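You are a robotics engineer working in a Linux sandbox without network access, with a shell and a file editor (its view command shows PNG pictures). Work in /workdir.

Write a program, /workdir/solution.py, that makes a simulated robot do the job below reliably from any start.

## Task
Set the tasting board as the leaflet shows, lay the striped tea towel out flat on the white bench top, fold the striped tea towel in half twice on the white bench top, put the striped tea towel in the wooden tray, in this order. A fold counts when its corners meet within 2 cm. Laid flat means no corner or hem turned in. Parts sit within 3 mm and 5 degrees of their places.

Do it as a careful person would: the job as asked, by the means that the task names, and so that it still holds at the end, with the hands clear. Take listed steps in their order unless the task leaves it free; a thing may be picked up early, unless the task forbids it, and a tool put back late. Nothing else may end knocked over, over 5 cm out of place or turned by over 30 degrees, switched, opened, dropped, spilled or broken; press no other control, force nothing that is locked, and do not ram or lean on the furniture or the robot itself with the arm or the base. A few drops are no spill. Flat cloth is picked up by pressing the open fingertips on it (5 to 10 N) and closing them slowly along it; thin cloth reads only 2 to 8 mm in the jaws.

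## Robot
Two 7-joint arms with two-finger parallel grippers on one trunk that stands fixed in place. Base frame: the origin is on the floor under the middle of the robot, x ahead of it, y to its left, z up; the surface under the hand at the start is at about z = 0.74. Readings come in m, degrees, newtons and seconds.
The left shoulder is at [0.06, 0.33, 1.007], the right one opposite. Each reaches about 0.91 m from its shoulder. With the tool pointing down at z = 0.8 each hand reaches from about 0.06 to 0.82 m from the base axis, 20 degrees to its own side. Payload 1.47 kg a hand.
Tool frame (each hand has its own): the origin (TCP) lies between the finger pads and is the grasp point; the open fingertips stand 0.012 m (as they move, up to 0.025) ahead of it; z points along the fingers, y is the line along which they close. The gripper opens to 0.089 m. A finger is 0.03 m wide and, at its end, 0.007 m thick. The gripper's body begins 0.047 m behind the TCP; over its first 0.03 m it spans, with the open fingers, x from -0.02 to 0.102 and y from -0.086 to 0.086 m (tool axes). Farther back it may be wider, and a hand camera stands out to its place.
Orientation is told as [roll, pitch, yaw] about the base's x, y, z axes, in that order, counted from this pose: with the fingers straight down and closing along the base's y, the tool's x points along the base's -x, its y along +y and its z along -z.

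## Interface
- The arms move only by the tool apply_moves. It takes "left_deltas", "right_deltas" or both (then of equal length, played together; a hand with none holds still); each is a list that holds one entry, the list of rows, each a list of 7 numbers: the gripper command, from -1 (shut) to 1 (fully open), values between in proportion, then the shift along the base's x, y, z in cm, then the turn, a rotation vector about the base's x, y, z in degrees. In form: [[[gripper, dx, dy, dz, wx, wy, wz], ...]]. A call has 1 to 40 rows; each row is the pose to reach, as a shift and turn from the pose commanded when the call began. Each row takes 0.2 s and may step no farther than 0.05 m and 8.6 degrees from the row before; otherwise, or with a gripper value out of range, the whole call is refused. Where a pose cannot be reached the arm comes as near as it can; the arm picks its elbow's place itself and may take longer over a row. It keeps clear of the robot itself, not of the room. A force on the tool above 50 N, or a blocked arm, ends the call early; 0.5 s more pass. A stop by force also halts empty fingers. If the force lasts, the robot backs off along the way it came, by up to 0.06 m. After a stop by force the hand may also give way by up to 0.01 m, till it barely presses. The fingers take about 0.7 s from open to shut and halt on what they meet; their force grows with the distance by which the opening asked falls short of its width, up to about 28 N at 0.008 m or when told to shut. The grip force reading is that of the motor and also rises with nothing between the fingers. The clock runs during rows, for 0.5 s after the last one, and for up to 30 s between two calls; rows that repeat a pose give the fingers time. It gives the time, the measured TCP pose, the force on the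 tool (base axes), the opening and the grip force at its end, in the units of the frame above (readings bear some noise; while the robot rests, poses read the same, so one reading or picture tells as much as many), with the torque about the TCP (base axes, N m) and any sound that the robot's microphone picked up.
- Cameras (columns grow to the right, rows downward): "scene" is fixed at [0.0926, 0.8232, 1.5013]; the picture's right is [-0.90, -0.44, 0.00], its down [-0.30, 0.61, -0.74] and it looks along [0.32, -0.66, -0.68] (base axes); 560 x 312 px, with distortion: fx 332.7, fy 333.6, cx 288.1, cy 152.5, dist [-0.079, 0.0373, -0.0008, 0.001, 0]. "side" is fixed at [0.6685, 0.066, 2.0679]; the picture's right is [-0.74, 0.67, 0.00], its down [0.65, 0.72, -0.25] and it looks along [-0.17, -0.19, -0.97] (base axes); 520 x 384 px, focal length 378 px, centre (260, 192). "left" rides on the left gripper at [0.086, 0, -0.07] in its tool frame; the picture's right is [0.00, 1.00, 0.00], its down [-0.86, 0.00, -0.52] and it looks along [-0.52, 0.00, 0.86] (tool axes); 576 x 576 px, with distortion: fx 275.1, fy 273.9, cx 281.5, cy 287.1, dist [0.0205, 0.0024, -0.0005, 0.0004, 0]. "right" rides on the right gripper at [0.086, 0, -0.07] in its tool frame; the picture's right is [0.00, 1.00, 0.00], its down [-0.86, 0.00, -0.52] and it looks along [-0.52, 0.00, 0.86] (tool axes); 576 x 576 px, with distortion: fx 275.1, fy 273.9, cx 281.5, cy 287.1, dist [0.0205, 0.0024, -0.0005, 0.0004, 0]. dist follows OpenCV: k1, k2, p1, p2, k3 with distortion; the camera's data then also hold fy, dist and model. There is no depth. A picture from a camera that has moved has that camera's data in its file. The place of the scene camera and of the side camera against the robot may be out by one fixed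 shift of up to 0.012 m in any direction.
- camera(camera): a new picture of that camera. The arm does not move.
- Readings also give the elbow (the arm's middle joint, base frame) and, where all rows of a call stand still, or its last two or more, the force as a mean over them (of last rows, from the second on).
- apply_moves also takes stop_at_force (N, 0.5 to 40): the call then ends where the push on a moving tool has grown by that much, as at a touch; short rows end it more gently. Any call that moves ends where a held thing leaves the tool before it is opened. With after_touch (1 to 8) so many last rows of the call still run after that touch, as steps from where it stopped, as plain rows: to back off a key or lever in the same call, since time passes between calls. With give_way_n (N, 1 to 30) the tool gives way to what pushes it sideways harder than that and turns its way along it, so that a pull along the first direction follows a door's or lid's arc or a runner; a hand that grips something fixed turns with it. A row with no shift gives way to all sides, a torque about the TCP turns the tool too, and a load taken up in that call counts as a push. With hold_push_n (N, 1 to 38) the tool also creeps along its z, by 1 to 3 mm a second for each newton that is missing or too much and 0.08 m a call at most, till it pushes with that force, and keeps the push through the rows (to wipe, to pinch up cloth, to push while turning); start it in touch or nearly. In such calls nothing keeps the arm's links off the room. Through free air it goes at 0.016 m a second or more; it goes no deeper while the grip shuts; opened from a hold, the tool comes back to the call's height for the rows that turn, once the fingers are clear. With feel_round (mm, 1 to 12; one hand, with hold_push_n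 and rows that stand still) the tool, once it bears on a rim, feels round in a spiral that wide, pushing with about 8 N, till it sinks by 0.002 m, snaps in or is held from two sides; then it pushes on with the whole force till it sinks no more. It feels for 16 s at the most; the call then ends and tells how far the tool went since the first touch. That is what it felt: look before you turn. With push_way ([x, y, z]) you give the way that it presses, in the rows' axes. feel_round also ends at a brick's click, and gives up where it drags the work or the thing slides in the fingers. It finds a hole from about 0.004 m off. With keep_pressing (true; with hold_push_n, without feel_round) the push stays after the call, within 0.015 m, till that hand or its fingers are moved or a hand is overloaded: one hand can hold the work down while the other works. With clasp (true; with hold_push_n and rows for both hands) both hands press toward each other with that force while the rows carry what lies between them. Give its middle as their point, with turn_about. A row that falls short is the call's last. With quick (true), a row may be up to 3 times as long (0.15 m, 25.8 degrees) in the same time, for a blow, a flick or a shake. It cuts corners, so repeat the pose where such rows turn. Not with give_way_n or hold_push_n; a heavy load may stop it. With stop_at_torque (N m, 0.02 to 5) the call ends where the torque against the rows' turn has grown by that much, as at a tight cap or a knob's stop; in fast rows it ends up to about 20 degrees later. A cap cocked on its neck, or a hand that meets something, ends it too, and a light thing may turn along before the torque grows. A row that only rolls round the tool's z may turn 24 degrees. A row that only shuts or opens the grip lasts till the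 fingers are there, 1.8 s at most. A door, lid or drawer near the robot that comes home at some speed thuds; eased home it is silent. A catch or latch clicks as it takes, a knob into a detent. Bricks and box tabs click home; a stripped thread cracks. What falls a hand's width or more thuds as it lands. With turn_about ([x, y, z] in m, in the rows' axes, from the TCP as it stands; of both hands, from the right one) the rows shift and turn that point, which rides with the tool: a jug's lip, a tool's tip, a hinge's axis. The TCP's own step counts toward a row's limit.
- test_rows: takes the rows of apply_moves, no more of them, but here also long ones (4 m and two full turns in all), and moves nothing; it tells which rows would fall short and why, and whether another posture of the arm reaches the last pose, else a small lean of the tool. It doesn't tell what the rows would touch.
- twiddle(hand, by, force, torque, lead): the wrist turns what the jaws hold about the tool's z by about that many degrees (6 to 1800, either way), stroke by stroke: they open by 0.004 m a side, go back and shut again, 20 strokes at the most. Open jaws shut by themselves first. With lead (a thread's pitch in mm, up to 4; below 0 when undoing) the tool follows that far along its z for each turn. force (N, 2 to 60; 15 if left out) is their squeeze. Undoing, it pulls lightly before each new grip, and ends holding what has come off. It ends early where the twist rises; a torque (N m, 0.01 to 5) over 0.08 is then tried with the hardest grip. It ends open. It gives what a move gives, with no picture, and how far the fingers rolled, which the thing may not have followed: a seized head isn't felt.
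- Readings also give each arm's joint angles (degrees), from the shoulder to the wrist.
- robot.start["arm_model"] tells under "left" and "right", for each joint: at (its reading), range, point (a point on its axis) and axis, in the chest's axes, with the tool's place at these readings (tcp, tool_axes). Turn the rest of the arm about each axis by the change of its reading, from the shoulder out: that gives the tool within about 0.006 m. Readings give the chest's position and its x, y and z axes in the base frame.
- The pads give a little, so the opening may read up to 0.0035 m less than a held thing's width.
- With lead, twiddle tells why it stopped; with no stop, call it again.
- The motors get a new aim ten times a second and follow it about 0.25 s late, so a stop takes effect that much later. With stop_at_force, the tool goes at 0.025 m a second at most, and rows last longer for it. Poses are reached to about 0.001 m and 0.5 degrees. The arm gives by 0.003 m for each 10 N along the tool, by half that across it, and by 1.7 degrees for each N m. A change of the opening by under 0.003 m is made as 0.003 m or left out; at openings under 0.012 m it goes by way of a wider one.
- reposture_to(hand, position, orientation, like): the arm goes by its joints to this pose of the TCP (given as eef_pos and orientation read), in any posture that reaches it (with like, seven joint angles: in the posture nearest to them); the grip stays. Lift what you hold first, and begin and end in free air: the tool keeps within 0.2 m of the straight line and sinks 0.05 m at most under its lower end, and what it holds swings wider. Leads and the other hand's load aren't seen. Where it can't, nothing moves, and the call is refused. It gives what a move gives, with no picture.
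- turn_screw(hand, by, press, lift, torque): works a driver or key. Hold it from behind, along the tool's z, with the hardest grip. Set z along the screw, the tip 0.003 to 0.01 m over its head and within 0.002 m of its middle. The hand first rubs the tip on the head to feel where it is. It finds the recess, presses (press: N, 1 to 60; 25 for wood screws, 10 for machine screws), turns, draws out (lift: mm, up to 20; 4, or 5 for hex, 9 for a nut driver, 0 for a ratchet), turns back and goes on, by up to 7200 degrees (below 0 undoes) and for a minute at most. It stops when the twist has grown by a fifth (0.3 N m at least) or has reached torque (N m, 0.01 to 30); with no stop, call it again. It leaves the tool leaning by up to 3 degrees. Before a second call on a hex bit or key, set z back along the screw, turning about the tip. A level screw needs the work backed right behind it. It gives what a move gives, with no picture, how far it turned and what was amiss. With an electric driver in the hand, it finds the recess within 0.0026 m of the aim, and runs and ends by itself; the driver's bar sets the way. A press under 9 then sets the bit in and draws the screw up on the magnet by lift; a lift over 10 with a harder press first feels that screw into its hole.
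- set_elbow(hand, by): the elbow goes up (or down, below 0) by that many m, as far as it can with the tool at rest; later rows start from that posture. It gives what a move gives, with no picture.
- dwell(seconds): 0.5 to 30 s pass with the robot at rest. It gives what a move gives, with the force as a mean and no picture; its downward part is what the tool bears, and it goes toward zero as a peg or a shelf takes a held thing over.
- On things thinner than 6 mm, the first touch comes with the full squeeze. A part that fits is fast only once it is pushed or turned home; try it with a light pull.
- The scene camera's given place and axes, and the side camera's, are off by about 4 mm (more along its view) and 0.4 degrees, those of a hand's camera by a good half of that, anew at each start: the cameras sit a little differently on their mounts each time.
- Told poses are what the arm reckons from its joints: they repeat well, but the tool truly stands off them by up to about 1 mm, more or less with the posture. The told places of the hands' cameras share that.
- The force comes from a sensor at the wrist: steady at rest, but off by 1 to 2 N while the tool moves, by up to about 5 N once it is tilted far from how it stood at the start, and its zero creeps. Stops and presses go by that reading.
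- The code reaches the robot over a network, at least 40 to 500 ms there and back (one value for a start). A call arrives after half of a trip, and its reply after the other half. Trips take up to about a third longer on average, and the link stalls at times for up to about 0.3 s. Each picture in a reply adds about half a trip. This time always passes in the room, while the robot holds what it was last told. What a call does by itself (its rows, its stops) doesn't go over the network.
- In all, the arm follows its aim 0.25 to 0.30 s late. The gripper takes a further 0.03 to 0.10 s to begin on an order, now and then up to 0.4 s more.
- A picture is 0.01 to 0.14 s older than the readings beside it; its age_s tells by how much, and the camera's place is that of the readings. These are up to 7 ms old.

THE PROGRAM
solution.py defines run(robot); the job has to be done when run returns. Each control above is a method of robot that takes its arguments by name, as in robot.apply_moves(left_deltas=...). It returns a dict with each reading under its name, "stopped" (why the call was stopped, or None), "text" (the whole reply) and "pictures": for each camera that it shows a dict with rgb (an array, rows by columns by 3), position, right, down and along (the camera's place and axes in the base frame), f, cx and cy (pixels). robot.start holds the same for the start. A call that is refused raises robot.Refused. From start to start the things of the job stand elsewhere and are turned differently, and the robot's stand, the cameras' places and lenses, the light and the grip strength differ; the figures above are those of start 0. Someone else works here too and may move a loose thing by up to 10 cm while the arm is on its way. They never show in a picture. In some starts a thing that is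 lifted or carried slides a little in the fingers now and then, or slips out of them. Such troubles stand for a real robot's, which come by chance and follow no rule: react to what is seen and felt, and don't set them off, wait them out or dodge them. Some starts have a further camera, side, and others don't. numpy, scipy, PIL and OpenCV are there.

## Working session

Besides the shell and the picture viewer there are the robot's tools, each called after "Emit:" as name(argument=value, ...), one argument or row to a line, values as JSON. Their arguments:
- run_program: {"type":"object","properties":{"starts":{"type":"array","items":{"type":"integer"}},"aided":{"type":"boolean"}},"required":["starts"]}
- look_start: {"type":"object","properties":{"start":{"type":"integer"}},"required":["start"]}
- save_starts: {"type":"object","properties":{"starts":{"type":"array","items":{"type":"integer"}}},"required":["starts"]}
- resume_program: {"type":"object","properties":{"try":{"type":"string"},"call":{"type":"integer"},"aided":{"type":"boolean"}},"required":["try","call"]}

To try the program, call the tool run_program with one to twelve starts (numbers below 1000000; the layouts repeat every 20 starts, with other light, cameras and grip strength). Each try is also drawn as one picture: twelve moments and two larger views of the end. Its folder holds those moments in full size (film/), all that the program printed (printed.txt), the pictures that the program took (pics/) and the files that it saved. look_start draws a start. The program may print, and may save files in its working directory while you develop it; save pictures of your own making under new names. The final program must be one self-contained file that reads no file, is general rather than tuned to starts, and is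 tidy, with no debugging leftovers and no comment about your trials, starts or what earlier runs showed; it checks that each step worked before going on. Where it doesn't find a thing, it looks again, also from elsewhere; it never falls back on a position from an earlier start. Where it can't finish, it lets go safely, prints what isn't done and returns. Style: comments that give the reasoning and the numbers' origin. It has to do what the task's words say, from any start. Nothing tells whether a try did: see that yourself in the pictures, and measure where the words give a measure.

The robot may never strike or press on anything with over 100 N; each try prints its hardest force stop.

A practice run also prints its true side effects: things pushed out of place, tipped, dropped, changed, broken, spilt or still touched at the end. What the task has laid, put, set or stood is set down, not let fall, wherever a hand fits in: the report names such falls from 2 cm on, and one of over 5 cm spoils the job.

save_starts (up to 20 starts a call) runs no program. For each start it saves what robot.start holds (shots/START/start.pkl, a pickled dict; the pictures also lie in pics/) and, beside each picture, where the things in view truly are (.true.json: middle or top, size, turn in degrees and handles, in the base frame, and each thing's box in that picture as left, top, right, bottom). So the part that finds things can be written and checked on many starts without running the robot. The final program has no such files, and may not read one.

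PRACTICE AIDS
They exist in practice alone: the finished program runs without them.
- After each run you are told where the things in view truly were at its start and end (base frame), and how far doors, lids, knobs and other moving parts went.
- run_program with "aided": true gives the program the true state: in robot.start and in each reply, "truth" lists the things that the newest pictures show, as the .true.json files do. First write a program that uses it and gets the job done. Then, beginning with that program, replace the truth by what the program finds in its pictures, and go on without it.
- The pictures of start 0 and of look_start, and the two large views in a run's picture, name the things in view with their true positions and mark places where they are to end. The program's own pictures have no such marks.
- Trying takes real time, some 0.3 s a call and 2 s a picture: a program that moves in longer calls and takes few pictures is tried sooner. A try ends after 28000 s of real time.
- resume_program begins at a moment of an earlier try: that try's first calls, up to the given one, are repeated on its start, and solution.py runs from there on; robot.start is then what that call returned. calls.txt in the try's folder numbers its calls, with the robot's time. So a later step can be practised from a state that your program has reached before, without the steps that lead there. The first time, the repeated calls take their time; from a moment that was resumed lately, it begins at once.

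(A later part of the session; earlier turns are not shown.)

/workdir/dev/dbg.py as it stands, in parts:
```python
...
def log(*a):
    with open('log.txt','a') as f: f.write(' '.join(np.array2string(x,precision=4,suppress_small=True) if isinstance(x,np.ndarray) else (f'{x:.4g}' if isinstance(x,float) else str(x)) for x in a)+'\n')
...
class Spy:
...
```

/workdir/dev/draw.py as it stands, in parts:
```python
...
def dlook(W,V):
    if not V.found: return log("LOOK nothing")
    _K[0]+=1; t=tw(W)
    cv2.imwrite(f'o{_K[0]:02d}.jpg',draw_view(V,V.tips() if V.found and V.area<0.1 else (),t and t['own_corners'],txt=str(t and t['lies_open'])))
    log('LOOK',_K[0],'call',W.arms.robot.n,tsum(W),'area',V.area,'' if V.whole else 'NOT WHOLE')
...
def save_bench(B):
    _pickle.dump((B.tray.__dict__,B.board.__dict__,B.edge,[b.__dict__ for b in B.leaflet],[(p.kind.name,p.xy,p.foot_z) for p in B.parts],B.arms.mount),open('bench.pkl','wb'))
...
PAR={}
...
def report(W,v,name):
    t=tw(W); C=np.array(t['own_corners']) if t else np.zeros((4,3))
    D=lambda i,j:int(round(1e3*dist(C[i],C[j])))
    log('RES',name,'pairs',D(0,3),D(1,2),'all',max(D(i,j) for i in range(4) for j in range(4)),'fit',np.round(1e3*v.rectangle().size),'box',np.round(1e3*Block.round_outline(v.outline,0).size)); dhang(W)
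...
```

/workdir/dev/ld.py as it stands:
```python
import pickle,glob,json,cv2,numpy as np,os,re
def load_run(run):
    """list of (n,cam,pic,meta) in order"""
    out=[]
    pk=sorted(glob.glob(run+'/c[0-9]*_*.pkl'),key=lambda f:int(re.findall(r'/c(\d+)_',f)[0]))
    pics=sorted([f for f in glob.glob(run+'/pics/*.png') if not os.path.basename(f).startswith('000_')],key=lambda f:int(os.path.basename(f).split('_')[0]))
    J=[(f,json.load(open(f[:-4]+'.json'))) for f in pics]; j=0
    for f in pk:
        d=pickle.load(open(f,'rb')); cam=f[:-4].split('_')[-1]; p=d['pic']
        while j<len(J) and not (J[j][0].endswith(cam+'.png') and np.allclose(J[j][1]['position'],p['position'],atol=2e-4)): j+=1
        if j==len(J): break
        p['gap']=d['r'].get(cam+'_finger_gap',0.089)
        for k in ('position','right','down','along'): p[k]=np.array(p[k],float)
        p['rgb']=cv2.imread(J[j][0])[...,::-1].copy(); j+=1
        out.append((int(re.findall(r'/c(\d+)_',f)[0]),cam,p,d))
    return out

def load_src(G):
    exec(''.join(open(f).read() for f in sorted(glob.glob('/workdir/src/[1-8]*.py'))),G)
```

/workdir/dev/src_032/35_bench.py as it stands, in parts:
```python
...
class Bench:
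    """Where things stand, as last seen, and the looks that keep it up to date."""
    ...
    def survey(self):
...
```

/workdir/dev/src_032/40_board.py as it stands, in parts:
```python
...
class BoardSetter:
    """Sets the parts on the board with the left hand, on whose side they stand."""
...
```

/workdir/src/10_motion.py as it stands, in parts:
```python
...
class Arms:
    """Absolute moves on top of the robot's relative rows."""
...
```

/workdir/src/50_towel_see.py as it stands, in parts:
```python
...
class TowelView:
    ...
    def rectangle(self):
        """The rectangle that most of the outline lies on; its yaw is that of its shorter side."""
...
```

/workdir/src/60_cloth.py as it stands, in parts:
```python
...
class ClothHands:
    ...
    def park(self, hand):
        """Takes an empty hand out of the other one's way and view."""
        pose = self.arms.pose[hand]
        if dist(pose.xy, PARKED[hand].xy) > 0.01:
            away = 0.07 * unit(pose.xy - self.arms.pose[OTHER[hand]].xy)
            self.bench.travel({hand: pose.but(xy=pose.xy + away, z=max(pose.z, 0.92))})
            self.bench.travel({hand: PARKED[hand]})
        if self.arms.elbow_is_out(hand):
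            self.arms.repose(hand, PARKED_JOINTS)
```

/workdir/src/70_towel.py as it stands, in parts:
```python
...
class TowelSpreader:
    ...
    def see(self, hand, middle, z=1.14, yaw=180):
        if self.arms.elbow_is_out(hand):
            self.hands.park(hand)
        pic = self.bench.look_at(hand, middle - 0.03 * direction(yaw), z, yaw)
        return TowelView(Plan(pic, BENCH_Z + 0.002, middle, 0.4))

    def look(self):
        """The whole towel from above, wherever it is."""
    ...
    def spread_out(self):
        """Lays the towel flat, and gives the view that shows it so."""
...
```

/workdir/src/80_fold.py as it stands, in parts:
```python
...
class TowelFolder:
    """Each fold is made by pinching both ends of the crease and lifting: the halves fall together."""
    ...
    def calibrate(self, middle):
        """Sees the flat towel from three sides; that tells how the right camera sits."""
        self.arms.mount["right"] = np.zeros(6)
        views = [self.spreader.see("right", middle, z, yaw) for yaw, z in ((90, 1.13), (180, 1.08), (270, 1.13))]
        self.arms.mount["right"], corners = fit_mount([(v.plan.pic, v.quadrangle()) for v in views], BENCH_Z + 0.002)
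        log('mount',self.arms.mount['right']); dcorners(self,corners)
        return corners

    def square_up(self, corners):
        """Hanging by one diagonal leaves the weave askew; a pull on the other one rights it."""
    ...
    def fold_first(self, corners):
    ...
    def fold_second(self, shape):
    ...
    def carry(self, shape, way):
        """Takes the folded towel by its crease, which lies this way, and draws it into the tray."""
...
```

```bash
cd /workdir && cat dev/dbg.py dev/draw.py dev/mock.py dev/ts.sh dev/tl.sh dev/rs.sh dev/vw.py dev/fa.py
```

```text
# ---------------- development only ----------------
import time as _time, pickle as _pickle
_T0=_time.time(); _LOG=[]; _N=[0]
def log(*a):
    with open('log.txt','a') as f: f.write(' '.join(np.array2string(x,precision=4,suppress_small=True) if isinstance(x,np.ndarray) else (f'{x:.4g}' if isinstance(x,float) else str(x)) for x in a)+'\n')
def truth(r,name): return [t for t in (r.get('truth') or []) if t['name']==name]
class Spy:
    def __init__(s,robot):
        s.r=robot; s.start=robot.start; s.Refused=robot.Refused; s.n=0; s.truth=robot.start.get('truth')
        if 'left_eef_pos' not in s.start: s.start={**s.start,**s.dwell(seconds=0.5)}
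    def __getattr__(s,name):
        f=getattr(s.r,name)
        def g(**kw):
            r=f(**kw); s.n+=1
            if r.get('truth'): s.truth=r['truth']
            if name=='camera':
                c=kw['camera']; p=r['pictures'][c]
                _pickle.dump({'pic':{k:v for k,v in p.items() if k!='rgb'},'truth':r.get('truth'),'r':{k:v for k,v in r.items() if k not in('pictures','truth','text')}},open(f'c{s.n:03d}_{c}.pkl','wb'))
                log(f'  #{s.n} camera {c}')
            elif name=='test_rows':
                if 'fall short' in r['text']: log(f'  #{s.n} test',r['text'][:260])
            else:
                hs=[h for h in HANDS if h+'_deltas' in kw] or ([kw['hand']] if 'hand' in kw else [])
                extra=[l for l in r['text'].split('\n') if not l.startswith(('clock','left_','right_','chest','left joints','right joints'))]
                o={k:v for k,v in kw.items() if 'deltas' not in k}
                t=truth(r,'striped tea towel')
                log(f"  #{s.n} {r['clock']:.1f}s/{_time.time()-_T0:.0f} {name[:5]}",o or '',*[f"{h[0]} n{len(kw.get(h+'_deltas',[[]])[0])} {r[h+'_eef_pos']} {r[h+'_orientation']} F{r.get(h+'_mean force') or r[h+'_force']} g{r[h+'_finger_gap']}/{r[h+'_gripper_force']} J{[int(j) for j in r[h+'_joint angles']]}" for h in hs],*[e[:230] for e in extra], ('\n        T '+str(t[0]['own_corners'])+' '+str(t[0]['lies_open'])+' '+str(t[0]['top_z'])) if t and globals().get('LOGT') else '')
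            return r
        return g
TN={'brewing cup':'brewing cup','lid':'china lid','bowl':'tasting bowl'}
def near(A,kind,xy):
    T=[t for t in A.robot.truth or [] if t['name']==TN[kind.name]]
    if T:
        t=min(T,key=lambda t:dist(t['centre'][:2],xy)); log('      true',np.array(t['centre'][:2])-xy,'foot',t['foot_top_z'][0],'tilt',t['tilt'])
def tlog(S):
    for t in S.truth or []:
        if t['name'] in('tasting board','brewing cup','china lid','tasting bowl'): log('   true',t['name'],t['centre'],t.get('yaw'),t.get('tilt'),t.get('foot_top_z'))
def draw_view(V,tips=(),C=None,extra=(),txt=''):
    P=V.plan; o=np.clip(P.colour*190,0,255).astype(np.uint8)[...,::-1].copy(); o[~P.seen]//=2
    o=np.ascontiguousarray(o[::-1,::-1]); H,W=o.shape[:2]
    px=lambda q:(int(W-1-(q[1]-P.low[1])/P.cell),int(H-1-(q[0]-P.low[0])/P.cell))
    for t in tips:
        cv2.line(o,px(t.xy),px(t.xy+0.015*t.inward),(0,255,0),2); cv2.putText(o,f'{100*t.match:.0f}',px(t.xy-0.022*t.inward+[-.006,.012]),0,0.6,(0,110,0) if not t.is_open else (200,0,200),2)
    if C is not None:
        for k,c in enumerate(C): cv2.circle(o,px(c),4,(0,0,255),-1); cv2.putText(o,str(k),px(c),0,0.7,(0,0,255),2)
    for q in extra: cv2.circle(o,px(q),10,(255,255,255),2)
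    o=o[130:-130,70:-70].copy(); cv2.putText(o,txt,(3,o.shape[0]-8),0,0.8,(0,0,255),2)
    return o
def tw(W):
    t=truth({'truth':W.arms.robot.truth},'striped tea towel'); return t[0] if t else None
def tsum(W):
    t=tw(W)
    if not t: return ''
    C=np.array(t['own_corners']); S=[dist(C[i,:2],C[j,:2]) for i,j in ((0,1),(2,3),(1,2),(3,0),(0,2),(1,3))]
    return f"open {t['lies_open']} top {t['top_z']} d{[int(round(1e3*x)) for x in S]} z{[int(round(1e3*z-740)) for z in C[:,2]]}".replace(', ',' ')
_K=[0]
def dlook(W,V):
    if not V.found: return log("LOOK nothing")
    _K[0]+=1; t=tw(W)
    cv2.imwrite(f'o{_K[0]:02d}.jpg',draw_view(V,V.tips() if V.found and V.area<0.1 else (),t and t['own_corners'],txt=str(t and t['lies_open'])))
    log('LOOK',_K[0],'call',W.arms.robot.n,tsum(W),'area',V.area,'' if V.whole else 'NOT WHOLE')
def dwhich(W,*spots):
    t=tw(W)
    if t:
        C=np.array(t['own_corners'])[:,:2]
        log('   is',*[f'c{np.argmin(np.linalg.norm(C-s,axis=1))}@{1e3*np.linalg.norm(C-s,axis=1).min():.0f}' for s in spots])
def dcorners(W,corners):
    t=tw(W)
    if t:
        C=np.array(t['own_corners'])[:,:2]
        log('   corner errors',*[tuple(int(round(1e3*v)) for v in c-C[np.argmin(np.linalg.norm(C-c,axis=1))]) for c in corners])
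def dhang(W):
    t=tw(W)
    if t:
        C=np.array(t['own_corners']); m=C.mean(0)
        log('   corners',np.round(m,3),*[str(tuple(int(round(1e3*v)) for v in c-m)).replace(' ','') for c in C])
def save_bench(B):
    _pickle.dump((B.tray.__dict__,B.board.__dict__,B.edge,[b.__dict__ for b in B.leaflet],[(p.kind.name,p.xy,p.foot_z) for p in B.parts],B.arms.mount),open('bench.pkl','wb'))
def load_bench(B,data):
    import base64
    tray,board,B.edge,leaf,parts,B.arms.mount=_pickle.loads(base64.b64decode(data))
    blk=lambda d:Block(d['xy'],d['top'],d['size'],d['yaw'],d['radius'])
    B.tray,B.board,B.leaflet=blk(tray),blk(board),[blk(d) for d in leaf]
    B.parts=[Part({k.name:k for k in (CUP,LID,BOWL)}[n],xy,z) for n,xy,z in parts]
PAR={}
def snap(A,name,hs=('right',)):
    for h in hs:
        p=A.picture(h); cv2.imwrite(f'z{name}{h[0]}.jpg',p['rgb'][200:480,130:440,::-1])
def report(W,v,name):
    t=tw(W); C=np.array(t['own_corners']) if t else np.zeros((4,3))
    D=lambda i,j:int(round(1e3*dist(C[i],C[j])))
    log('RES',name,'pairs',D(0,3),D(1,2),'all',max(D(i,j) for i in range(4) for j in range(4)),'fit',np.round(1e3*v.rectangle().size),'box',np.round(1e3*Block.round_outline(v.outline,0).size)); dhang(W)
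def big(A,name,hand='left'):
    p=A.picture(hand); cv2.imwrite(f'z{name}{hand[0]}.jpg',cv2.resize(p['rgb'][270:420,170:400,::-1],None,fx=2,fy=2,interpolation=cv2.INTER_CUBIC))
import sys,traceback; sys.path.insert(0,'/workdir/dev')
from ld import *
G={'log':lambda *a:None,'dlook':lambda *a:None,'dwhich':lambda *a:None,'near':lambda *a:None,'dhang':lambda *a:None,'dcorners':lambda *a:None,'snap':lambda *a:None,'big':lambda *a:None,'tsum':lambda *a:'','PAR':dict(rounds=2,tmax=700,flat=0.011,taut=1.2,pull=1.5,ups=(0.004,0.003),ov=0.009,gap3=0.07,inside=0.035,roll=6,push3=5,high=float(os.environ.get('HIGH',0.15)))}
load_src(G); globals().update({k:v for k,v in G.items() if k[0]!='_'})
class Mock:
    def __init__(s,pics,rng):
        s.pics,s.rng=pics,rng; s.A=None; s.n=0
        s.P={'left':Pose((0.5,0.2),0.85,130),'right':Pose((0.43,-0.42),1.08,270)}; s.start=s.rep(None)
    def rep(s,stopped):
        r={'stopped':stopped,'text':'','clock':0}
        for h,p in s.P.items():
            r[h+'_eef_pos']=list(p.pos); r[h+'_orientation']=list(p.rot.as_euler('xyz',degrees=True)); r[h+'_force']=[0,0,0]
            r[h+'_finger_gap']=p.gap if p.gap>0 else s.rng.choice([0.0025,0.0],p=[1,0] if len(sys.argv)>3 else [.985,.015]); r[h+'_joint angles']=[0]*6+[(p.yaw-mid_yaw(h,p.xy))*(1 if h=='left' else -1)]
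        return r
    def camera(s,camera): return {'pictures':{camera:s.pics[s.rng.integers(len(s.pics))]}}
    def apply_moves(s,**kw):
        s.n+=1; k=-1; stopped=None
        for h in s.paths:
            R=np.array([[0]*7]+kw[h+'_deltas'][0]); rot=Rotation.from_rotvec(R[:,4:],degrees=True)
            if np.linalg.norm(np.diff(R[:,1:4],axis=0),axis=1).max()>5 or np.degrees((rot[1:]*rot[:-1].inv()).magnitude().max())>8.6: raise RuntimeError('refused')
        if 'stop_at_force' in kw and len(s.paths)==2:
            want=s.rng.choice([0.26,0.26,0.35,0.46]); sp=[dist(a.xy,b.xy) for a,b in zip(*s.paths.values())]; k=int(np.argmin(np.abs(np.array(sp)-want))); stopped='f'
        for h,p in s.paths.items():
            s.P[h]=p[k]
            for q in p[:k if k>0 else None]:
                if abs(q.yaw-mid_yaw(h,q.xy))>172: s.warn('yaw '+h)
                if stretch(h,q)>0.645: s.warn('far '+h)
                if stretch(h,q)<0.11: s.warn('near '+h)
            c=[b.clearance(np.vstack([hand_points(q) for q in p])) for b in s.B.blocks()]
            if min(c)<0.004: s.warn('hit '+h+str(np.argmin(c))+(' %.3f '%min(c)+str(np.round(s.B.edge,2)) if np.argmin(c) else ''))
        return s.rep(stopped)
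    def warn(s,w):
        f=[x.name for x in traceback.extract_stack() if x.filename=='<string>']; W[(w,'/'.join(f[0:5]))]=W.get((w,'/'.join(f[0:5])),0)+1
W={}
def make(run,rng,pics):
    M=Mock(pics,rng); A=Arms(M); B=Bench(A); M.B=B
    rows=A._rows
    def spy(paths): M.paths=paths; return rows(paths)
    A._rows=spy
    tray,board,B.edge,leaf,parts,A.mount=pickle.load(open(run+'/bench.pkl','rb'))
    blk=lambda d:Block(d['xy'],d['top'],d['size'],d['yaw'],d['radius'])
    B.tray,B.board,B.leaflet=blk(tray),blk(board),[blk(d) for d in leaf]
    B.parts=[Part({k.name:k for k in (CUP,LID,BOWL)}[n],xy,z) for n,xy,z in parts]
    return B
def hemlay(B):
    W=TowelSpreader(B); W.hands.park('left'); W.see('right',W.lane); W.grips={}
    for fl in (0.,180.):
        W.hands.park('right'); assert W.take('left',Tip(W.origin+(0.05,0.33),direction(-45),0.9,direction(0) if fl else direction(-90),direction(-90) if fl else direction(0)),None); W.hands.park('right')
        W.trail('left') if 0 else None
        assert W.take('right',Tip(W.origin+(0.3,0.05),direction(135),0.3),direction(135))
        line=W.lift(Line.through(W.arms.pose,{h:g.flip for h,g in W.grips.items()})).but(span=0.44); W.hands.follow([line.holding(HANG_Z)])
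        W.lay(line,0.16,[(0.33,0.26),(0.25,0.2),(0.06,0.035)]); W.let_go('right'); W.see('right',W.origin+(0.2,0.17))
        assert W.take('right',Tip(W.origin+(0.28,0.23),direction(180),0.9,direction(233),direction(143)),None)
        line=W.lift(Line.through(W.arms.pose,{h:g.hem_flip for h,g in W.grips.items()})).but(span=0.23)
        W.lay_away(line) if PAR['first']=='away' else (W.lay(line,W.middle,[(0.43, 0.385), (0.32, 0.325), (0.03, 0.04), (-0.035, 0.02)]),W.hands.release(HANDS))
        W.bench.rise(HANDS); W.hands.park('left'); W.see('right',W.lane); W.grips={}
def folds(B):
    W=TowelSpreader(B); F=TowelFolder(W); W.hands.park('left'); W.see('right',W.lane)
    C=np.array(sorted(Block(W.lane,0,(0.395,0.294)).corners,key=lambda c:heading(c-W.lane)))
    W.draw_on(type('V',(),{'rectangle':lambda s:Block(W.lane-(0.04,0),0,(0.294,0.31),90)})()); W.bench.rise(HANDS); W.hands.park('left'); W.see('right',W.lane)
    W.look=lambda:(W.bench.rise(HANDS),W.hands.park('left'),W.see('right',W.lane),type('V',(),{'quadrangle':lambda s:C+[(0.01,0),(0,0),(0,0),(0,0)]})())[-1]; F.square_up(C+[(0,0),(0,0),(0,0),(0.01,0)]); F.hem_edge=lambda hem,out:hem
    F.fold_first(C); W.bench.rise(HANDS); W.hands.park('left'); W.see('right',W.lane)
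    way=F.fold_second(Block(W.origin+(0.18,0.19),0,(0.197,0.294),60)); W.bench.rise(HANDS); W.hands.park('left'); W.see('right',W.lane)
    F.carry(Block(W.origin+(0.22,0.17),0,(0.147,0.197),heading(way)),way)
if __name__=='__main__':
  for run in sorted(glob.glob('runs/'+sys.argv[1]+'*')):
    if not os.path.exists(run+'/bench.pkl'): continue
    pics=[p for n,c,p,d in load_run(run) if c=='right'][1:]
    for seed in range(int(sys.argv[2])):
        B=make(run,np.random.default_rng(seed),pics)
        try: eval(sys.argv[3] if len(sys.argv)>3 else 'TowelSpreader(B).spread_out()')
        except Failed as e:
            if 'lie flat' not in str(e): print(run,seed,e,'/'.join(x.name for x in traceback.extract_tb(e.__traceback__)[1:]))
        except Exception: print(run,seed,traceback.format_exc()[-900:])
  for k,v in W.items(): print(k,v)
#!/bin/bash
# very short digest
for r in $(ls -d /workdir/runs/$1_* | sed 's/.*start//' | sort -n); do /workdir/dev/tl.sh $1_start$r | sed -e 's/ top [0-9.]* / /; s/ area [0-9.]*//; s/call [0-9]* //; s/pinched/p/g; s/ d\[.*\] z\[[^]]*\]//; s/LOOK //; s/open //; s/ yaw [-0-9]*//g; s/NOT WHOLE/NW/; s/take //; s/trail/tr/g; s/ is / /; s/p 0.00/p/g; s/span 0./S/; s/ 125 0//; s/faults/F/; s/TOWEL origin.*//; s/^--- [0-9]*_start/#/' | cut -c1-${2:-90} | paste -sd'|' | cut -c1-${3:-900}; done
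#!/bin/bash
# towel-stage digest
case $1 in *_start*) G=/workdir/runs/$1;; *) G="/workdir/runs/$1*";; esac
for r in $G; do echo "--- $(basename $r)"; python3 - "$r/log.txt" <<'P'
import sys,re
t=open(sys.argv[1]).read()
t=t[t.find('TOWEL'):] if 'TOWEL' in t else t[-600:]
t=re.sub(r'\n \[',' [',t); t=re.sub(r'\[ +','[',t); t=re.sub(r' +\]',']',t)
out=''
if 'Traceback' in t:
    k=t.find('Traceback'); tb=t[k:].strip().split('\n'); t=t[:k]+'\nLOOK!! '+' | '.join(x.strip() for x in tb[-4:] if '~~' not in x and '^^' not in x)
for l in t.split('\n'):
    if l.startswith('  #'):
        if out.count('!!')<2 and re.search('passed its limit|out of reach|blocked|fall short',l): out+='\n     !!'+re.sub(r'J\[.*?\]|stops so far.*? N|\(the readings.*','',l)[:250]+'\n    '
    elif l and not l.startswith('        T') and l!='faults None': out+=('\n' if l.startswith('LOOK') else ' ')+re.sub(' +',' ',l.strip())[:260]
print(out.strip())
P
done
#!/bin/bash
# digest + montage of the last run
cd /workdir; R=$(ls -d runs/* | tail -1 | sed 's/runs.//; s/_start.*//'); date +%T; dev/tl.sh $R | sed 's/corners \[[^]]*\]/\n  C/g; s/ call [0-9]*//; s/ d\[[^]]*\] z\[[^]]*\] area [0-9.]*//' | grep -v "^TOWEL\|^---"; python3 dev/vw.py $R ${1:-6} ${2:-0.85} "${@:3}" 2>/dev/null
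#!/usr/bin/env python3
"""vw.py RUN cols scale names... -> v/a.jpg"""
import cv2,sys,glob,os,re
sys.path.insert(0,'/workdir/dev')
from mont import mont
runs=[]
for a in sys.argv[1].split(','):
    runs+=sorted(glob.glob('/workdir/runs/'+a+('' if '_start' in a else '_*')),key=lambda r:int(re.findall(r'start(\d+)',r)[0]))
cols=int(sys.argv[2]); sc=float(sys.argv[3])
ims=[]
for run in runs:
  for n in sys.argv[4:]:
    for f in sorted(glob.glob(run+'/'+n+'.png')+glob.glob(run+'/'+n+'.jpg')):
        im=cv2.resize(cv2.imread(f),None,fx=sc,fy=sc,interpolation=cv2.INTER_AREA if sc<1 else cv2.INTER_CUBIC)
        cv2.putText(im,re.findall(r'start(\d+)',run)[0]+' '+os.path.basename(f)[:-4],(3,14),0,0.5,(0,0,255),1); ims.append(im)
cv2.imwrite(os.environ.get('O','/workdir/v/a.jpg'),mont(ims,cols),[1,88])
#!/usr/bin/env python3
"""corner tracks after RES f1, in the frame (across, along, z) mm, relative to the state at f1"""
import sys,re,glob,numpy as np
for run in sum((sorted(glob.glob('/workdir/runs/'+a+('' if 'start' in a else '_*'))) for a in sys.argv[1:]),[]):
    t=open(run+'/log.txt').read()
    if 'RES f1' not in t: continue
    t=t[t.rfind('RES f1'):]; print(run[14:]); C0=None; lab=''
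    for l in t.split('\n'):
        m=re.match(r' +corners \[(.*?)\] (.*)',l)
        if not m:
            if l and not l.startswith(('  #','LOOK','   ')): lab+=' '+l[:60]
            continue
        C=1e3*np.array(m[1].split(),float)+np.array([eval(x) for x in m[2].split()])
        if C0 is None:
            C0=C; a=(C[1]+C[2]-C[0]-C[3])[:2]; a/=np.linalg.norm(a); a*=np.sign(a[0]) if abs(a[0])>abs(a[1]) else -np.sign(a[1]); R=np.array([[*a,0],[-a[1],a[0],0],[0,0,1]]).T
            X=(C-C.mean(0))@R; s=X[:,0]>0; up=np.array([C[i,2]>C[3-i,2] for i in range(4)])
            o=[np.where(m)[0][0] if m.any() else 0 for m in (s&up,s&~up,~s&~up,~s&up)]
            print('  f1     ',*[f'{X[i,0]:5.0f},{X[i,1]:3.0f}    ' for i in o],'(order: bottom..top)')
        else:
            X=(C-C.mean(0))@R; flat=np.ptp(X[:,0])>150 and np.ptp(X[:,2])<25
            if flat: X=(C-C0)@R
            print('  ','moved ' if flat else 'rel   ',*[f'{X[i,0]:5.0f},{X[i,1]:3.0f},{X[i,2]:3.0f}' for i in o],lab)
        lab=''
```

```bash
cd /workdir && cat > dev/f2.py <<'E'
def run(robot):
    S=Spy(robot); A=Arms(S); B=Bench(A)
    rng=np.random.default_rng(int(1e4*(A.pose['left'].xy.sum()+A.pose['right'].z))+2); ch=lambda *a:a[rng.integers(len(a))]
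    PAR.update(rounds=12,tmax=700,flat=0.011,taut=1.2,pull=ch(1.0,1.8),ups=(0.0042,0.0034,0.0027),ov=0.009,gap3=0.07,inside=ch(0.035,0.05),roll=ch(0,6),push3=5,high=ch(0.15,0.09))
    try:
        B.survey(); BoardSetter(B).run(); save_bench(B)
        W=TowelSpreader(B); log('TOWEL call',S.n,'origin',W.origin)
        F=TowelFolder(W)
        v=W.spread_out(); log('FLAT',A.reply['clock'],*[f'{k}={PAR[k]}' for k in ('pull','inside','roll','high')])
        F.fold_first(F.square_up(F.calibrate(v.centre)))
        v=W.look(); report(W,v,'f1')
        way=F.fold_second(v.rectangle())
        v=W.look(); report(W,v,'f2')
        F.carry(v.rectangle(),way)
        v=W.see('right',B.tray.xy,1.05); dlook(W,v); report(W,v,'tray')
    except Exception as e:
        import traceback; log(traceback.format_exc())
E
grep -n "CLEAR_Z" src/*.py | head; sed -n 1,70p src/30_room.py; python3 dev/mock.py 032 1 'folds(B)'
```

```text
src/30_room.py:6:CLEAR_Z = 0.87                     # a TCP this high has its fingers above the lidded cup
src/35_bench.py:27:    def rise(self, hands, z=CLEAR_Z):
src/35_bench.py:37:        for z in np.arange(CLEAR_Z, 1.09, 0.035):


# ---------------------------------------------------------------------------- the bench

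BENCH_Z = 0.74
CLEAR_Z = 0.87                     # a TCP this high has its fingers above the lidded cup
CAMERA_OUT, CAMERA_UP = 0.086, 0.07
# Sizes as the hand cameras measure them.
BOARD_SIDE, BOARD_Z = 0.149, BENCH_Z + 0.018
TRAY_SIZE, TRAY_FLOOR_Z, TRAY_RIM_Z, TRAY_WALL = (0.225, 0.28), BENCH_Z + 0.005, BENCH_Z + 0.025, 0.008


class Block:
    """An upright obstacle: a rectangle, grown by a radius, up to a height."""

    def __init__(self, xy, top, size=(0.0, 0.0), yaw=0.0, radius=0.0):
        self.xy, self.size = np.array(xy, float), np.array(size, float)
        self.top, self.yaw, self.radius = top, yaw, radius

    @classmethod
    def round_outline(cls, outline, top):
        """The smallest block round an outline; its yaw is that of its shorter side."""
        xy, size, yaw = cv2.minAreaRect((1000 * outline).astype(np.float32))
        yaw += 90.0 if size[0] > size[1] else 0.0
        return cls(np.array(xy) / 1000, top, np.sort(size) / 1000, (yaw + 90.0) % 180.0 - 90.0)

    @property
    def axes(self):
        return np.array([direction(self.yaw), direction(self.yaw + 90.0)])

    @property
    def corners(self):
        return self.xy + (np.array([(-1, -1), (1, -1), (1, 1), (-1, 1)]) * self.size / 2) @ self.axes

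    def beside(self, xy):
        """Level distance of places from the block; below zero inside it."""
        out = np.abs((np.asarray(xy)[..., :2] - self.xy) @ self.axes.T) - self.size / 2
        return (np.linalg.norm(np.maximum(out, 0), axis=-1) + np.minimum(out.max(-1), 0)
                - self.radius)

    def clearance(self, points):
        return np.maximum(self.beside(points), points[..., 2] - self.top).min()


def dark_wood(plan):
    red, _, blue = np.moveaxis(plan.colour, -1, 0)
    return plan.opened((red < 0.62) & (blue < 0.42) & (red > 1.15 * blue) & plan.seen, 0.004)


def find_board(pic):
    plan = Plan(pic, BOARD_Z, cell=0.0015)
    for outline in plan.outlines(dark_wood(plan))[:4]:
        block = Block.round_outline(outline, BOARD_Z)
        # A slanting view adds up to 18 mm of the board's side to its top.
        if (np.abs(block.size - BOARD_SIDE - 0.006) < 0.014).all() and plan.shows_all(outline):
            return block
    return None


def find_tray(pic):
    """The tray, and whether all of it shows."""
    plan = Plan(pic, TRAY_RIM_Z, cell=0.0015)
    red, green, blue = np.moveaxis(plan.colour, -1, 0)
    wood = plan.opened((red > 1.6 * blue) & (green > 1.3 * blue) & (red > 0.3) & plan.seen, 0.005)
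    for outline in plan.outlines(plan.closed(wood, 0.01))[:4]:
        block = Block.round_outline(cv2.convexHull(outline.astype(np.float32))[:, 0], TRAY_RIM_Z)
        if plan.shows_all(outline):
            if (np.abs(block.size - TRAY_SIZE) < 0.02).all():
                return block, True
        elif area_of(outline) > 0.015 and (block.size < np.add(TRAY_SIZE, 0.03)).all():
('hit left4 -0.006 0.2', '<module>/square_up/park/travel/move') 2
('hit right0', '<module>/carry/follow/move/play') 12
('hit right0', '<module>/carry/tip_over/grip/play') 12
('hit right0', '<module>/carry/tip_over/move/play') 12
('hit left4 0.004 0.2', '<module>/square_up/park/travel/move') 2
```

```bash
cd /workdir && sed -i 's/pose.but(xy=pose.xy + away, z=max(pose.z, 0.92))/pose.but(xy=pose.xy + away, z=max(pose.z, 0.95))/' src/60_cloth.py && python3 dev/mock.py 032 1 'folds(B)' && ./mk.sh dev/draw.py dev/f2.py
```

```text
('hit right0', '<module>/carry/follow/move/play') 12
('hit right0', '<module>/carry/tip_over/grip/play') 12
('hit right0', '<module>/carry/tip_over/move/play') 12
```

Emit:
run_program(
  starts=[0,1,2,3,4,5,6,7,8,9,10,11],
  aided=true,
)

```text
start 0: the program ran to its end; ended at 753 s after 312 calls; force stops 0; side effects: none; picture: runs/049_start0/film.png
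truly, at the start (base frame, m): tasting board middle [0.501, 0.073, 0.749], turned 26.0 degrees; brewing cup middle [0.514, 0.37, 0.768], turned 99.0 degrees; china lid middle [0.496, 0.254, 0.754], turned 95.0 degrees; tasting bowl middle [0.343, 0.229, 0.759], turned -60.0 degrees; tasting bowl middle [0.247, 0.19, 0.759], turned -71.0 degrees; tasting bowl middle [0.342, 0.011, 0.759], turned 95.0 degrees; striped tea towel middle [0.503, -0.167, 0.758], its own corners [[0.417, -0.168, 0.741], [0.482, -0.193, 0.741], [0.578, -0.112, 0.741], [0.514, -0.115, 0.744]], 22% lying open; white bench top top [0.546, -0.16, 0.74], turned -90.0 degrees; towel tray top [0.386, -0.52, 0.745], turned -90.0 degrees; wooden tray middle [0.386, -0.52, 0.752], turned -90.0 degrees; leaflet middle [0.743, 0.142, 0.873], turned -90.0 degrees
truly, at the end (base frame, m): tasting board middle [0.5, 0.073, 0.749], turned 26.0 degrees; brewing cup middle [0.453, 0.088, 0.779], turned 103.0 degrees; china lid middle [0.453, 0.088, 0.814], turned 96.0 degrees; tasting bowl middle [0.483, 0.026, 0.771], turned -83.0 degrees; tasting bowl middle [0.517, 0.12, 0.771], turned 99.0 degrees; tasting bowl middle [0.548, 0.057, 0.771], turned 114.0 degrees; striped tea towel middle [0.393, -0.534, 0.75], its own corners [[0.494, -0.461, 0.751], [0.484, -0.468, 0.752], [0.487, -0.483, 0.752], [0.491, -0.471, 0.75]], 27% lying open; white bench top top [0.546, -0.16, 0.74], turned -90.0 degrees; towel tray top [0.386, -0.52, 0.745], turned -90.0 degrees; wooden tray middle [0.386, -0.52, 0.752], turned -90.0 degrees

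start 1: the program ran to its end; ended at 795 s after 291 calls; force stops 0; side effects: none; picture: runs/049_start1/film.png
truly, at the start (base frame, m): tasting board middle [0.505, 0.132, 0.749], turned -46.0 degrees; brewing cup middle [0.336, 0.132, 0.768], turned 135.0 degrees; china lid middle [0.234, 0.358, 0.754], turned -179.0 degrees; tasting bowl middle [0.438, 0.343, 0.759], turned 151.0 degrees; tasting bowl middle [0.344, 0.368, 0.759], turned 130.0 degrees; tasting bowl middle [0.338, 0.269, 0.759], turned -158.0 degrees; striped tea towel middle [0.433, -0.199, 0.756], its own corners [[0.332, -0.192, 0.741], [0.423, -0.214, 0.741], [0.531, -0.133, 0.741], [0.419, -0.15, 0.752]], 24% lying open; white bench top top [0.546, -0.16, 0.74], turned -90.0 degrees; towel tray top [0.386, -0.52, 0.745], turned -90.0 degrees; leaflet middle [0.742, 0.129, 0.873], turned -88.0 degrees; wooden tray middle [0.386, -0.52, 0.752], turned -90.0 degrees
truly, at the end (base frame, m): tasting board middle [0.505, 0.131, 0.749], turned -46.0 degrees; brewing cup middle [0.505, 0.181, 0.779], turned 137.0 degrees; china lid middle [0.506, 0.181, 0.814], turned 168.0 degrees; tasting bowl middle [0.505, 0.082, 0.771], turned 105.0 degrees; tasting bowl middle [0.454, 0.133, 0.771], turned 134.0 degrees; tasting bowl middle [0.555, 0.129, 0.771], turned -168.0 degrees; striped tea towel middle [0.391, -0.531, 0.75], its own corners [[0.488, -0.463, 0.747], [0.47, -0.474, 0.754], [0.488, -0.458, 0.749], [0.487, -0.461, 0.748]], 25% lying open; white bench top top [0.546, -0.16, 0.74], turned -90.0 degrees; towel tray top [0.386, -0.52, 0.745], turned -90.0 degrees; wooden tray middle [0.386, -0.52, 0.752], turned -90.0 degrees

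start 2: the program ran to its end; ended at 920 s after 362 calls; force stops 0; side effects: none; picture: runs/049_start2/film.png
truly, at the start (base frame, m): tasting board middle [0.524, 0.218, 0.749], turned 111.0 degrees; brewing cup middle [0.6, 0.39, 0.768], turned -112.0 degrees; china lid middle [0.47, 0.443, 0.754], turned 97.0 degrees; tasting bowl middle [0.287, 0.215, 0.759], turned -52.0 degrees; tasting bowl middle [0.314, 0.353, 0.759], turned -100.0 degrees; tasting bowl middle [0.309, 0.104, 0.759], turned 147.0 degrees; striped tea towel middle [0.501, -0.055, 0.759], its own corners [[0.401, -0.017, 0.741], [0.473, -0.082, 0.741], [0.61, -0.013, 0.741], [0.494, 0.02, 0.741]], 24% lying open; white bench top top [0.596, -0.06, 0.74], turned -90.0 degrees; towel tray top [0.436, -0.42, 0.745], turned -90.0 degrees; wooden tray middle [0.436, -0.42, 0.752], turned -90.0 degrees; leaflet middle [0.781, 0.266, 0.873], turned -91.0 degrees
truly, at the end (base frame, m): tasting board middle [0.524, 0.218, 0.749], turned 111.0 degrees; brewing cup middle [0.504, 0.172, 0.779], turned -116.0 degrees; china lid middle [0.504, 0.171, 0.814], turned 100.0 degrees; tasting bowl middle [0.57, 0.197, 0.771], turned 178.0 degrees; tasting bowl middle [0.479, 0.239, 0.771], turned -27.0 degrees; tasting bowl middle [0.544, 0.264, 0.771], turned 174.0 degrees; striped tea towel middle [0.434, -0.423, 0.752], its own corners [[0.533, -0.355, 0.746], [0.499, -0.359, 0.746], [0.48, -0.363, 0.749], [0.511, -0.362, 0.755]], 24% lying open; white bench top top [0.596, -0.06, 0.74], turned -90.0 degrees; towel tray top [0.436, -0.42, 0.745], turned -90.0 degrees; wooden tray middle [0.436, -0.42, 0.752], turned -90.0 degrees

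start 3: the program ran to its end; ended at 670 s after 308 calls; force stops 0; side effects: none; picture: runs/049_start3/film.png
truly, at the start (base frame, m): tasting board middle [0.583, 0.112, 0.749], turned 179.0 degrees; brewing cup middle [0.564, 0.255, 0.768], turned 172.0 degrees; china lid middle [0.415, 0.252, 0.754], turned 2.0 degrees; tasting bowl middle [0.383, -0.015, 0.759], turned -121.0 degrees; tasting bowl middle [0.432, 0.157, 0.759], turned 177.0 degrees; tasting bowl middle [0.25, 0.005, 0.759], turned -81.0 degrees; striped tea towel middle [0.526, -0.081, 0.757], its own corners [[0.446, -0.067, 0.741], [0.502, -0.118, 0.741], [0.645, -0.032, 0.741], [0.522, -0.014, 0.744]], 23% lying open; white bench top top [0.596, -0.16, 0.74], turned -90.0 degrees; towel tray top [0.436, -0.52, 0.745], turned -90.0 degrees; leaflet middle [0.799, 0.156, 0.873], turned -95.0 degrees; wooden tray middle [0.436, -0.52, 0.752], turned -90.0 degrees
truly, at the end (base frame, m): tasting board middle [0.583, 0.112, 0.749], turned 179.0 degrees; brewing cup middle [0.618, 0.077, 0.779], turned 164.0 degrees; china lid middle [0.618, 0.076, 0.814], turned 5.0 degrees; tasting bowl middle [0.619, 0.147, 0.771], turned -159.0 degrees; tasting bowl middle [0.546, 0.077, 0.771], turned 58.0 degrees; tasting bowl middle [0.547, 0.148, 0.771], turned -65.0 degrees; striped tea towel middle [0.439, -0.528, 0.75], its own corners [[0.534, -0.474, 0.756], [0.527, -0.451, 0.746], [0.529, -0.443, 0.748], [0.534, -0.462, 0.748]], 26% lying open; white bench top top [0.596, -0.16, 0.74], turned -90.0 degrees; towel tray top [0.436, -0.52, 0.745], turned -90.0 degrees; wooden tray middle [0.436, -0.52, 0.752], turned -90.0 degrees

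start 4: the program ran to its end; ended at 657 s after 303 calls; force stops 0; side effects: none; picture: runs/049_start4/film.png
truly, at the start (base frame, m): tasting board middle [0.512, -0.007, 0.749], turned 179.0 degrees; brewing cup middle [0.446, 0.149, 0.768], turned 73.0 degrees; china lid middle [0.458, 0.266, 0.754], turned -172.0 degrees; tasting bowl middle [0.335, -0.107, 0.759], turned -127.0 degrees; tasting bowl middle [0.285, 0.079, 0.759], turned 95.0 degrees; tasting bowl middle [0.278, 0.232, 0.759], turned 101.0 degrees; striped tea towel middle [0.459, -0.218, 0.757], its own corners [[0.379, -0.211, 0.741], [0.446, -0.241, 0.741], [0.583, -0.15, 0.741], [0.445, -0.109, 0.741]], 24% lying open; white bench top top [0.546, -0.21, 0.74], turned -90.0 degrees; towel tray top [0.386, -0.57, 0.745], turned -90.0 degrees; leaflet middle [0.729, 0.011, 0.873], turned -91.0 degrees; wooden tray middle [0.386, -0.57, 0.752], turned -90.0 degrees
truly, at the end (base frame, m): tasting board middle [0.512, -0.007, 0.749], turned 179.0 degrees; brewing cup middle [0.548, -0.043, 0.779], turned 76.0 degrees; china lid middle [0.548, -0.044, 0.814], turned -171.0 degrees; tasting bowl middle [0.476, -0.041, 0.771], turned -119.0 degrees; tasting bowl middle [0.549, 0.028, 0.771], turned 66.0 degrees; tasting bowl middle [0.478, 0.029, 0.771], turned 119.0 degrees; striped tea towel middle [0.382, -0.589, 0.749], its own corners [[0.461, -0.494, 0.748], [0.5, -0.561, 0.746], [0.502, -0.567, 0.75], [0.46, -0.497, 0.746]], 30% lying open; white bench top top [0.546, -0.21, 0.74], turned -90.0 degrees; towel tray top [0.386, -0.57, 0.745], turned -90.0 degrees; wooden tray middle [0.386, -0.57, 0.752], turned -90.0 degrees

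start 5: the program ran to its end; ended at 761 s after 291 calls; force stops 0; side effects: none; picture: runs/049_start5/film.png
truly, at the start (base frame, m): tasting board middle [0.651, 0.256, 0.749], turned 151.0 degrees; brewing cup middle [0.492, 0.22, 0.768], turned 170.0 degrees; china lid middle [0.42, 0.317, 0.754], turned 108.0 degrees; tasting bowl middle [0.391, 0.201, 0.759], turned 76.0 degrees; tasting bowl middle [0.686, 0.418, 0.759], turned -22.0 degrees; tasting bowl middle [0.509, 0.432, 0.759], turned 153.0 degrees; striped tea towel middle [0.548, -0.063, 0.76], its own corners [[0.46, -0.046, 0.741], [0.513, -0.093, 0.741], [0.665, 0.002, 0.741], [0.54, -0.085, 0.795]], 20% lying open; white bench top top [0.696, -0.06, 0.74], turned -90.0 degrees; towel tray top [0.536, -0.42, 0.745], turned -90.0 degrees; wooden tray middle [0.536, -0.42, 0.752], turned -90.0 degrees
truly, at the end (base frame, m): tasting board middle [0.651, 0.256, 0.749], turned 151.0 degrees; brewing cup middle [0.665, 0.208, 0.779], turned 173.0 degrees; china lid middle [0.666, 0.208, 0.814], turned 105.0 degrees; tasting bowl middle [0.637, 0.304, 0.771], turned 79.0 degrees; tasting bowl middle [0.603, 0.243, 0.771], turned -129.0 degrees; tasting bowl middle [0.699, 0.27, 0.771], turned 52.0 degrees; striped tea towel middle [0.551, -0.154, 0.742], its own corners [[0.411, -0.28, 0.754], [0.356, -0.007, 0.743], [0.752, -0.015, 0.741], [0.728, -0.278, 0.741]], 97% lying open; white bench top top [0.696, -0.06, 0.74], turned -90.0 degrees; towel tray top [0.536, -0.42, 0.745], turned -90.0 degrees

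start 6: the program ran to its end; ended at 796 s after 304 calls; force stops 0; side effects: none; picture: runs/049_start6/film.png
truly, at the start (base frame, m): tasting board middle [0.634, 0.154, 0.749], turned 50.0 degrees; brewing cup middle [0.446, -0.022, 0.768], turned 6.0 degrees; china lid middle [0.618, 0.401, 0.754], turned 2.0 degrees; tasting bowl middle [0.476, 0.177, 0.759], turned 9.0 degrees; tasting bowl middle [0.706, 0.322, 0.759], turned -54.0 degrees; tasting bowl middle [0.446, 0.303, 0.759], turned 150.0 degrees; striped tea towel middle [0.633, -0.08, 0.758], its own corners [[0.541, -0.088, 0.741], [0.595, -0.142, 0.743], [0.726, -0.004, 0.741], [0.605, 0.005, 0.741]], 25% lying open; white bench top top [0.696, -0.11, 0.74], turned -90.0 degrees; towel tray top [0.536, -0.47, 0.745], turned -90.0 degrees; wooden tray middle [0.536, -0.47, 0.752], turned -90.0 degrees
truly, at the end (base frame, m): tasting board middle [0.634, 0.154, 0.749], turned 50.0 degrees; brewing cup middle [0.584, 0.148, 0.779], turned 6.0 degrees; china lid middle [0.584, 0.149, 0.814], turned 5.0 degrees; tasting bowl middle [0.683, 0.159, 0.771], turned -46.0 degrees; tasting bowl middle [0.637, 0.103, 0.771], turned -15.0 degrees; tasting bowl middle [0.63, 0.204, 0.771], turned -38.0 degrees; striped tea towel middle [0.646, -0.213, 0.747], its own corners [[0.57, 0.005, 0.741], [0.706, -0.076, 0.742], [0.685, -0.364, 0.741], [0.479, -0.353, 0.752]], 71% lying open; white bench top top [0.696, -0.11, 0.74], turned -90.0 degrees; towel tray top [0.536, -0.47, 0.745], turned -90.0 degrees

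start 7: the program ran to its end; ended at 548 s after 230 calls; force stops 0; side effects: none; picture: runs/049_start7/film.png
truly, at the start (base frame, m): tasting board middle [0.532, 0.111, 0.749], turned 23.0 degrees; brewing cup middle [0.356, 0.085, 0.768], turned -133.0 degrees; china lid middle [0.376, 0.195, 0.754], turned -92.0 degrees; tasting bowl middle [0.425, 0.33, 0.759], turned 64.0 degrees; tasting bowl middle [0.319, 0.298, 0.759], turned 14.0 degrees; tasting bowl middle [0.263, -0.028, 0.759], turned 39.0 degrees; striped tea towel middle [0.445, -0.172, 0.76], its own corners [[0.348, -0.187, 0.741], [0.426, -0.216, 0.741], [0.512, -0.101, 0.741], [0.383, -0.056, 0.741]], 25% lying open; white bench top top [0.546, -0.16, 0.74], turned -90.0 degrees; towel tray top [0.386, -0.52, 0.745], turned -90.0 degrees; leaflet middle [0.76, 0.136, 0.873], turned -89.0 degrees
truly, at the end (base frame, m): tasting board middle [0.534, 0.11, 0.749], turned 23.0 degrees; brewing cup middle [0.487, 0.129, 0.779], turned -133.0 degrees; china lid middle [0.488, 0.128, 0.814], turned -94.0 degrees; tasting bowl middle [0.581, 0.091, 0.771], turned 77.0 degrees; tasting bowl middle [0.514, 0.063, 0.771], turned -16.0 degrees; tasting bowl middle [0.554, 0.156, 0.771], turned -131.0 degrees; striped tea towel middle [0.386, -0.526, 0.749], its own corners [[0.482, -0.466, 0.753], [0.47, -0.445, 0.746], [0.467, -0.432, 0.746], [0.486, -0.465, 0.747]], 28% lying open; white bench top top [0.546, -0.16, 0.74], turned -90.0 degrees; towel tray top [0.386, -0.52, 0.745], turned -90.0 degrees; wooden tray middle [0.386, -0.52, 0.752], turned -90.0 degrees

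start 8: the program ran to its end; ended at 833 s after 312 calls; force stops 0; side effects: none; picture: runs/049_start8/film.png
truly, at the start (base frame, m): tasting board middle [0.524, 0.118, 0.749], turned 106.0 degrees; brewing cup middle [0.497, 0.322, 0.768], turned -82.0 degrees; china lid middle [0.433, 0.419, 0.754], turned 178.0 degrees; tasting bowl middle [0.361, 0.05, 0.759], turned -70.0 degrees; tasting bowl middle [0.383, 0.283, 0.759], turned 55.0 degrees; tasting bowl middle [0.608, 0.324, 0.759], turned -44.0 degrees; striped tea towel middle [0.513, -0.127, 0.759], its own corners [[0.415, -0.148, 0.741], [0.499, -0.173, 0.741], [0.575, -0.02, 0.742], [0.468, -0.05, 0.741]], 21% lying open; white bench top top [0.646, -0.11, 0.74], turned -90.0 degrees; towel tray top [0.486, -0.47, 0.745], turned -90.0 degrees; leaflet middle [0.84, 0.258, 0.873], turned -93.0 degrees
truly, at the end (base frame, m): tasting board middle [0.524, 0.117, 0.749], turned 106.0 degrees; brewing cup middle [0.5, 0.073, 0.779], turned -81.0 degrees; china lid middle [0.5, 0.072, 0.814], turned -180.0 degrees; tasting bowl middle [0.547, 0.161, 0.771], turned -39.0 degrees; tasting bowl middle [0.567, 0.092, 0.771], turned -73.0 degrees; tasting bowl middle [0.48, 0.142, 0.771], turned 45.0 degrees; striped tea towel middle [0.405, -0.194, 0.748], its own corners [[0.357, -0.411, 0.765], [0.561, -0.266, 0.741], [0.354, 0.057, 0.743], [0.493, -0.128, 0.741]], 48% lying open; white bench top top [0.646, -0.11, 0.74], turned -90.0 degrees; towel tray top [0.486, -0.47, 0.745], turned -90.0 degrees

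start 9: the program ran to its end; ended at 564 s after 255 calls; force stops 0; side effects: none; picture: runs/049_start9/film.png
truly, at the start (base frame, m): tasting board middle [0.669, 0.124, 0.749], turned -179.0 degrees; brewing cup middle [0.614, 0.273, 0.768], turned 154.0 degrees; china lid middle [0.581, 0.426, 0.754], turned 150.0 degrees; tasting bowl middle [0.5, 0.229, 0.759], turned -66.0 degrees; tasting bowl middle [0.512, 0.322, 0.759], turned 120.0 degrees; tasting bowl middle [0.473, 0.136, 0.759], turned -37.0 degrees; striped tea towel middle [0.608, -0.115, 0.758], its own corners [[0.53, -0.09, 0.741], [0.586, -0.147, 0.741], [0.713, -0.08, 0.741], [0.606, -0.015, 0.741]], 22% lying open; white bench top top [0.696, -0.11, 0.74], turned -90.0 degrees; towel tray top [0.536, -0.47, 0.745], turned -90.0 degrees; wooden tray middle [0.536, -0.47, 0.752], turned -90.0 degrees
truly, at the end (base frame, m): tasting board middle [0.669, 0.124, 0.749], turned -179.0 degrees; brewing cup middle [0.706, 0.09, 0.779], turned 115.0 degrees; china lid middle [0.706, 0.089, 0.814], turned 149.0 degrees; tasting bowl middle [0.704, 0.159, 0.771], turned -161.0 degrees; tasting bowl middle [0.632, 0.158, 0.771], turned 105.0 degrees; tasting bowl middle [0.634, 0.088, 0.771], turned -13.0 degrees; striped tea towel middle [0.531, -0.497, 0.752], its own corners [[0.614, -0.409, 0.751], [0.647, -0.473, 0.746], [0.645, -0.465, 0.746], [0.616, -0.423, 0.746]], 27% lying open; white bench top top [0.696, -0.11, 0.74], turned -90.0 degrees; towel tray top [0.536, -0.47, 0.745], turned -90.0 degrees; wooden tray middle [0.536, -0.47, 0.752], turned -90.0 degrees

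start 10: the program ran to its end; ended at 704 s after 291 calls; force stops 0; side effects: none; picture: runs/049_start10/film.png
truly, at the start (base frame, m): tasting board middle [0.507, 0.13, 0.749], turned 41.0 degrees; brewing cup middle [0.547, 0.336, 0.768], turned 107.0 degrees; china lid middle [0.453, 0.405, 0.754], turned 104.0 degrees; tasting bowl middle [0.267, 0.035, 0.759], turned -72.0 degrees; tasting bowl middle [0.346, 0.282, 0.759], turned 105.0 degrees; tasting bowl middle [0.331, 0.186, 0.759], turned -143.0 degrees; striped tea towel middle [0.477, -0.116, 0.759], its own corners [[0.368, -0.102, 0.741], [0.441, -0.15, 0.741], [0.564, -0.042, 0.741], [0.512, -0.023, 0.741]], 21% lying open; white bench top top [0.546, -0.11, 0.74], turned -90.0 degrees; towel tray top [0.386, -0.47, 0.745], turned -90.0 degrees; leaflet middle [0.781, 0.211, 0.873], turned -90.0 degrees; wooden tray middle [0.386, -0.47, 0.752], turned -90.0 degrees
truly, at the end (base frame, m): tasting board middle [0.508, 0.131, 0.749], turned 41.0 degrees; brewing cup middle [0.457, 0.133, 0.779], turned 103.0 degrees; china lid middle [0.458, 0.133, 0.814], turned 104.0 degrees; tasting bowl middle [0.512, 0.181, 0.771], turned 113.0 degrees; tasting bowl middle [0.503, 0.08, 0.771], turned -114.0 degrees; tasting bowl middle [0.558, 0.128, 0.771], turned -145.0 degrees; striped tea towel middle [0.419, -0.177, 0.742], its own corners [[0.228, -0.024, 0.747], [0.219, -0.314, 0.745], [0.609, -0.332, 0.752], [0.608, -0.052, 0.758]], 100% lying open; white bench top top [0.546, -0.11, 0.74], turned -90.0 degrees; towel tray top [0.386, -0.47, 0.745], turned -90.0 degrees

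start 11: the program ran to its end; ended at 525 s after 230 calls; force stops 0; side effects: none; picture: runs/049_start11/film.png
truly, at the start (base frame, m): tasting board middle [0.476, 0.075, 0.749], turned 69.0 degrees; brewing cup middle [0.426, 0.249, 0.768], turned -165.0 degrees; china lid middle [0.294, 0.354, 0.754], turned 112.0 degrees; tasting bowl middle [0.55, 0.217, 0.759], turned -93.0 degrees; tasting bowl middle [0.308, 0.215, 0.759], turned 86.0 degrees; tasting bowl middle [0.332, 0.025, 0.759], turned -89.0 degrees; striped tea towel middle [0.419, -0.139, 0.757], its own corners [[0.329, -0.134, 0.741], [0.412, -0.163, 0.741], [0.549, -0.087, 0.741], [0.391, -0.041, 0.741]], 24% lying open; white bench top top [0.546, -0.16, 0.74], turned -90.0 degrees; towel tray top [0.386, -0.52, 0.745], turned -90.0 degrees; leaflet middle [0.771, 0.112, 0.873], turned -92.0 degrees
truly, at the end (base frame, m): tasting board middle [0.476, 0.075, 0.749], turned 69.0 degrees; brewing cup middle [0.43, 0.054, 0.779], turned -167.0 degrees; china lid middle [0.43, 0.053, 0.814], turned 114.0 degrees; tasting bowl middle [0.495, 0.028, 0.771], turned 140.0 degrees; tasting bowl middle [0.456, 0.121, 0.771], turned -180.0 degrees; tasting bowl middle [0.521, 0.096, 0.771], turned -89.0 degrees; striped tea towel middle [0.392, -0.534, 0.749], its own corners [[0.486, -0.46, 0.748], [0.485, -0.463, 0.747], [0.491, -0.466, 0.746], [0.486, -0.481, 0.751]], 25% lying open; white bench top top [0.546, -0.16, 0.74], turned -90.0 degrees; towel tray top [0.386, -0.52, 0.745], turned -90.0 degrees; wooden tray middle [0.386, -0.52, 0.752], turned -90.0 degrees
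```

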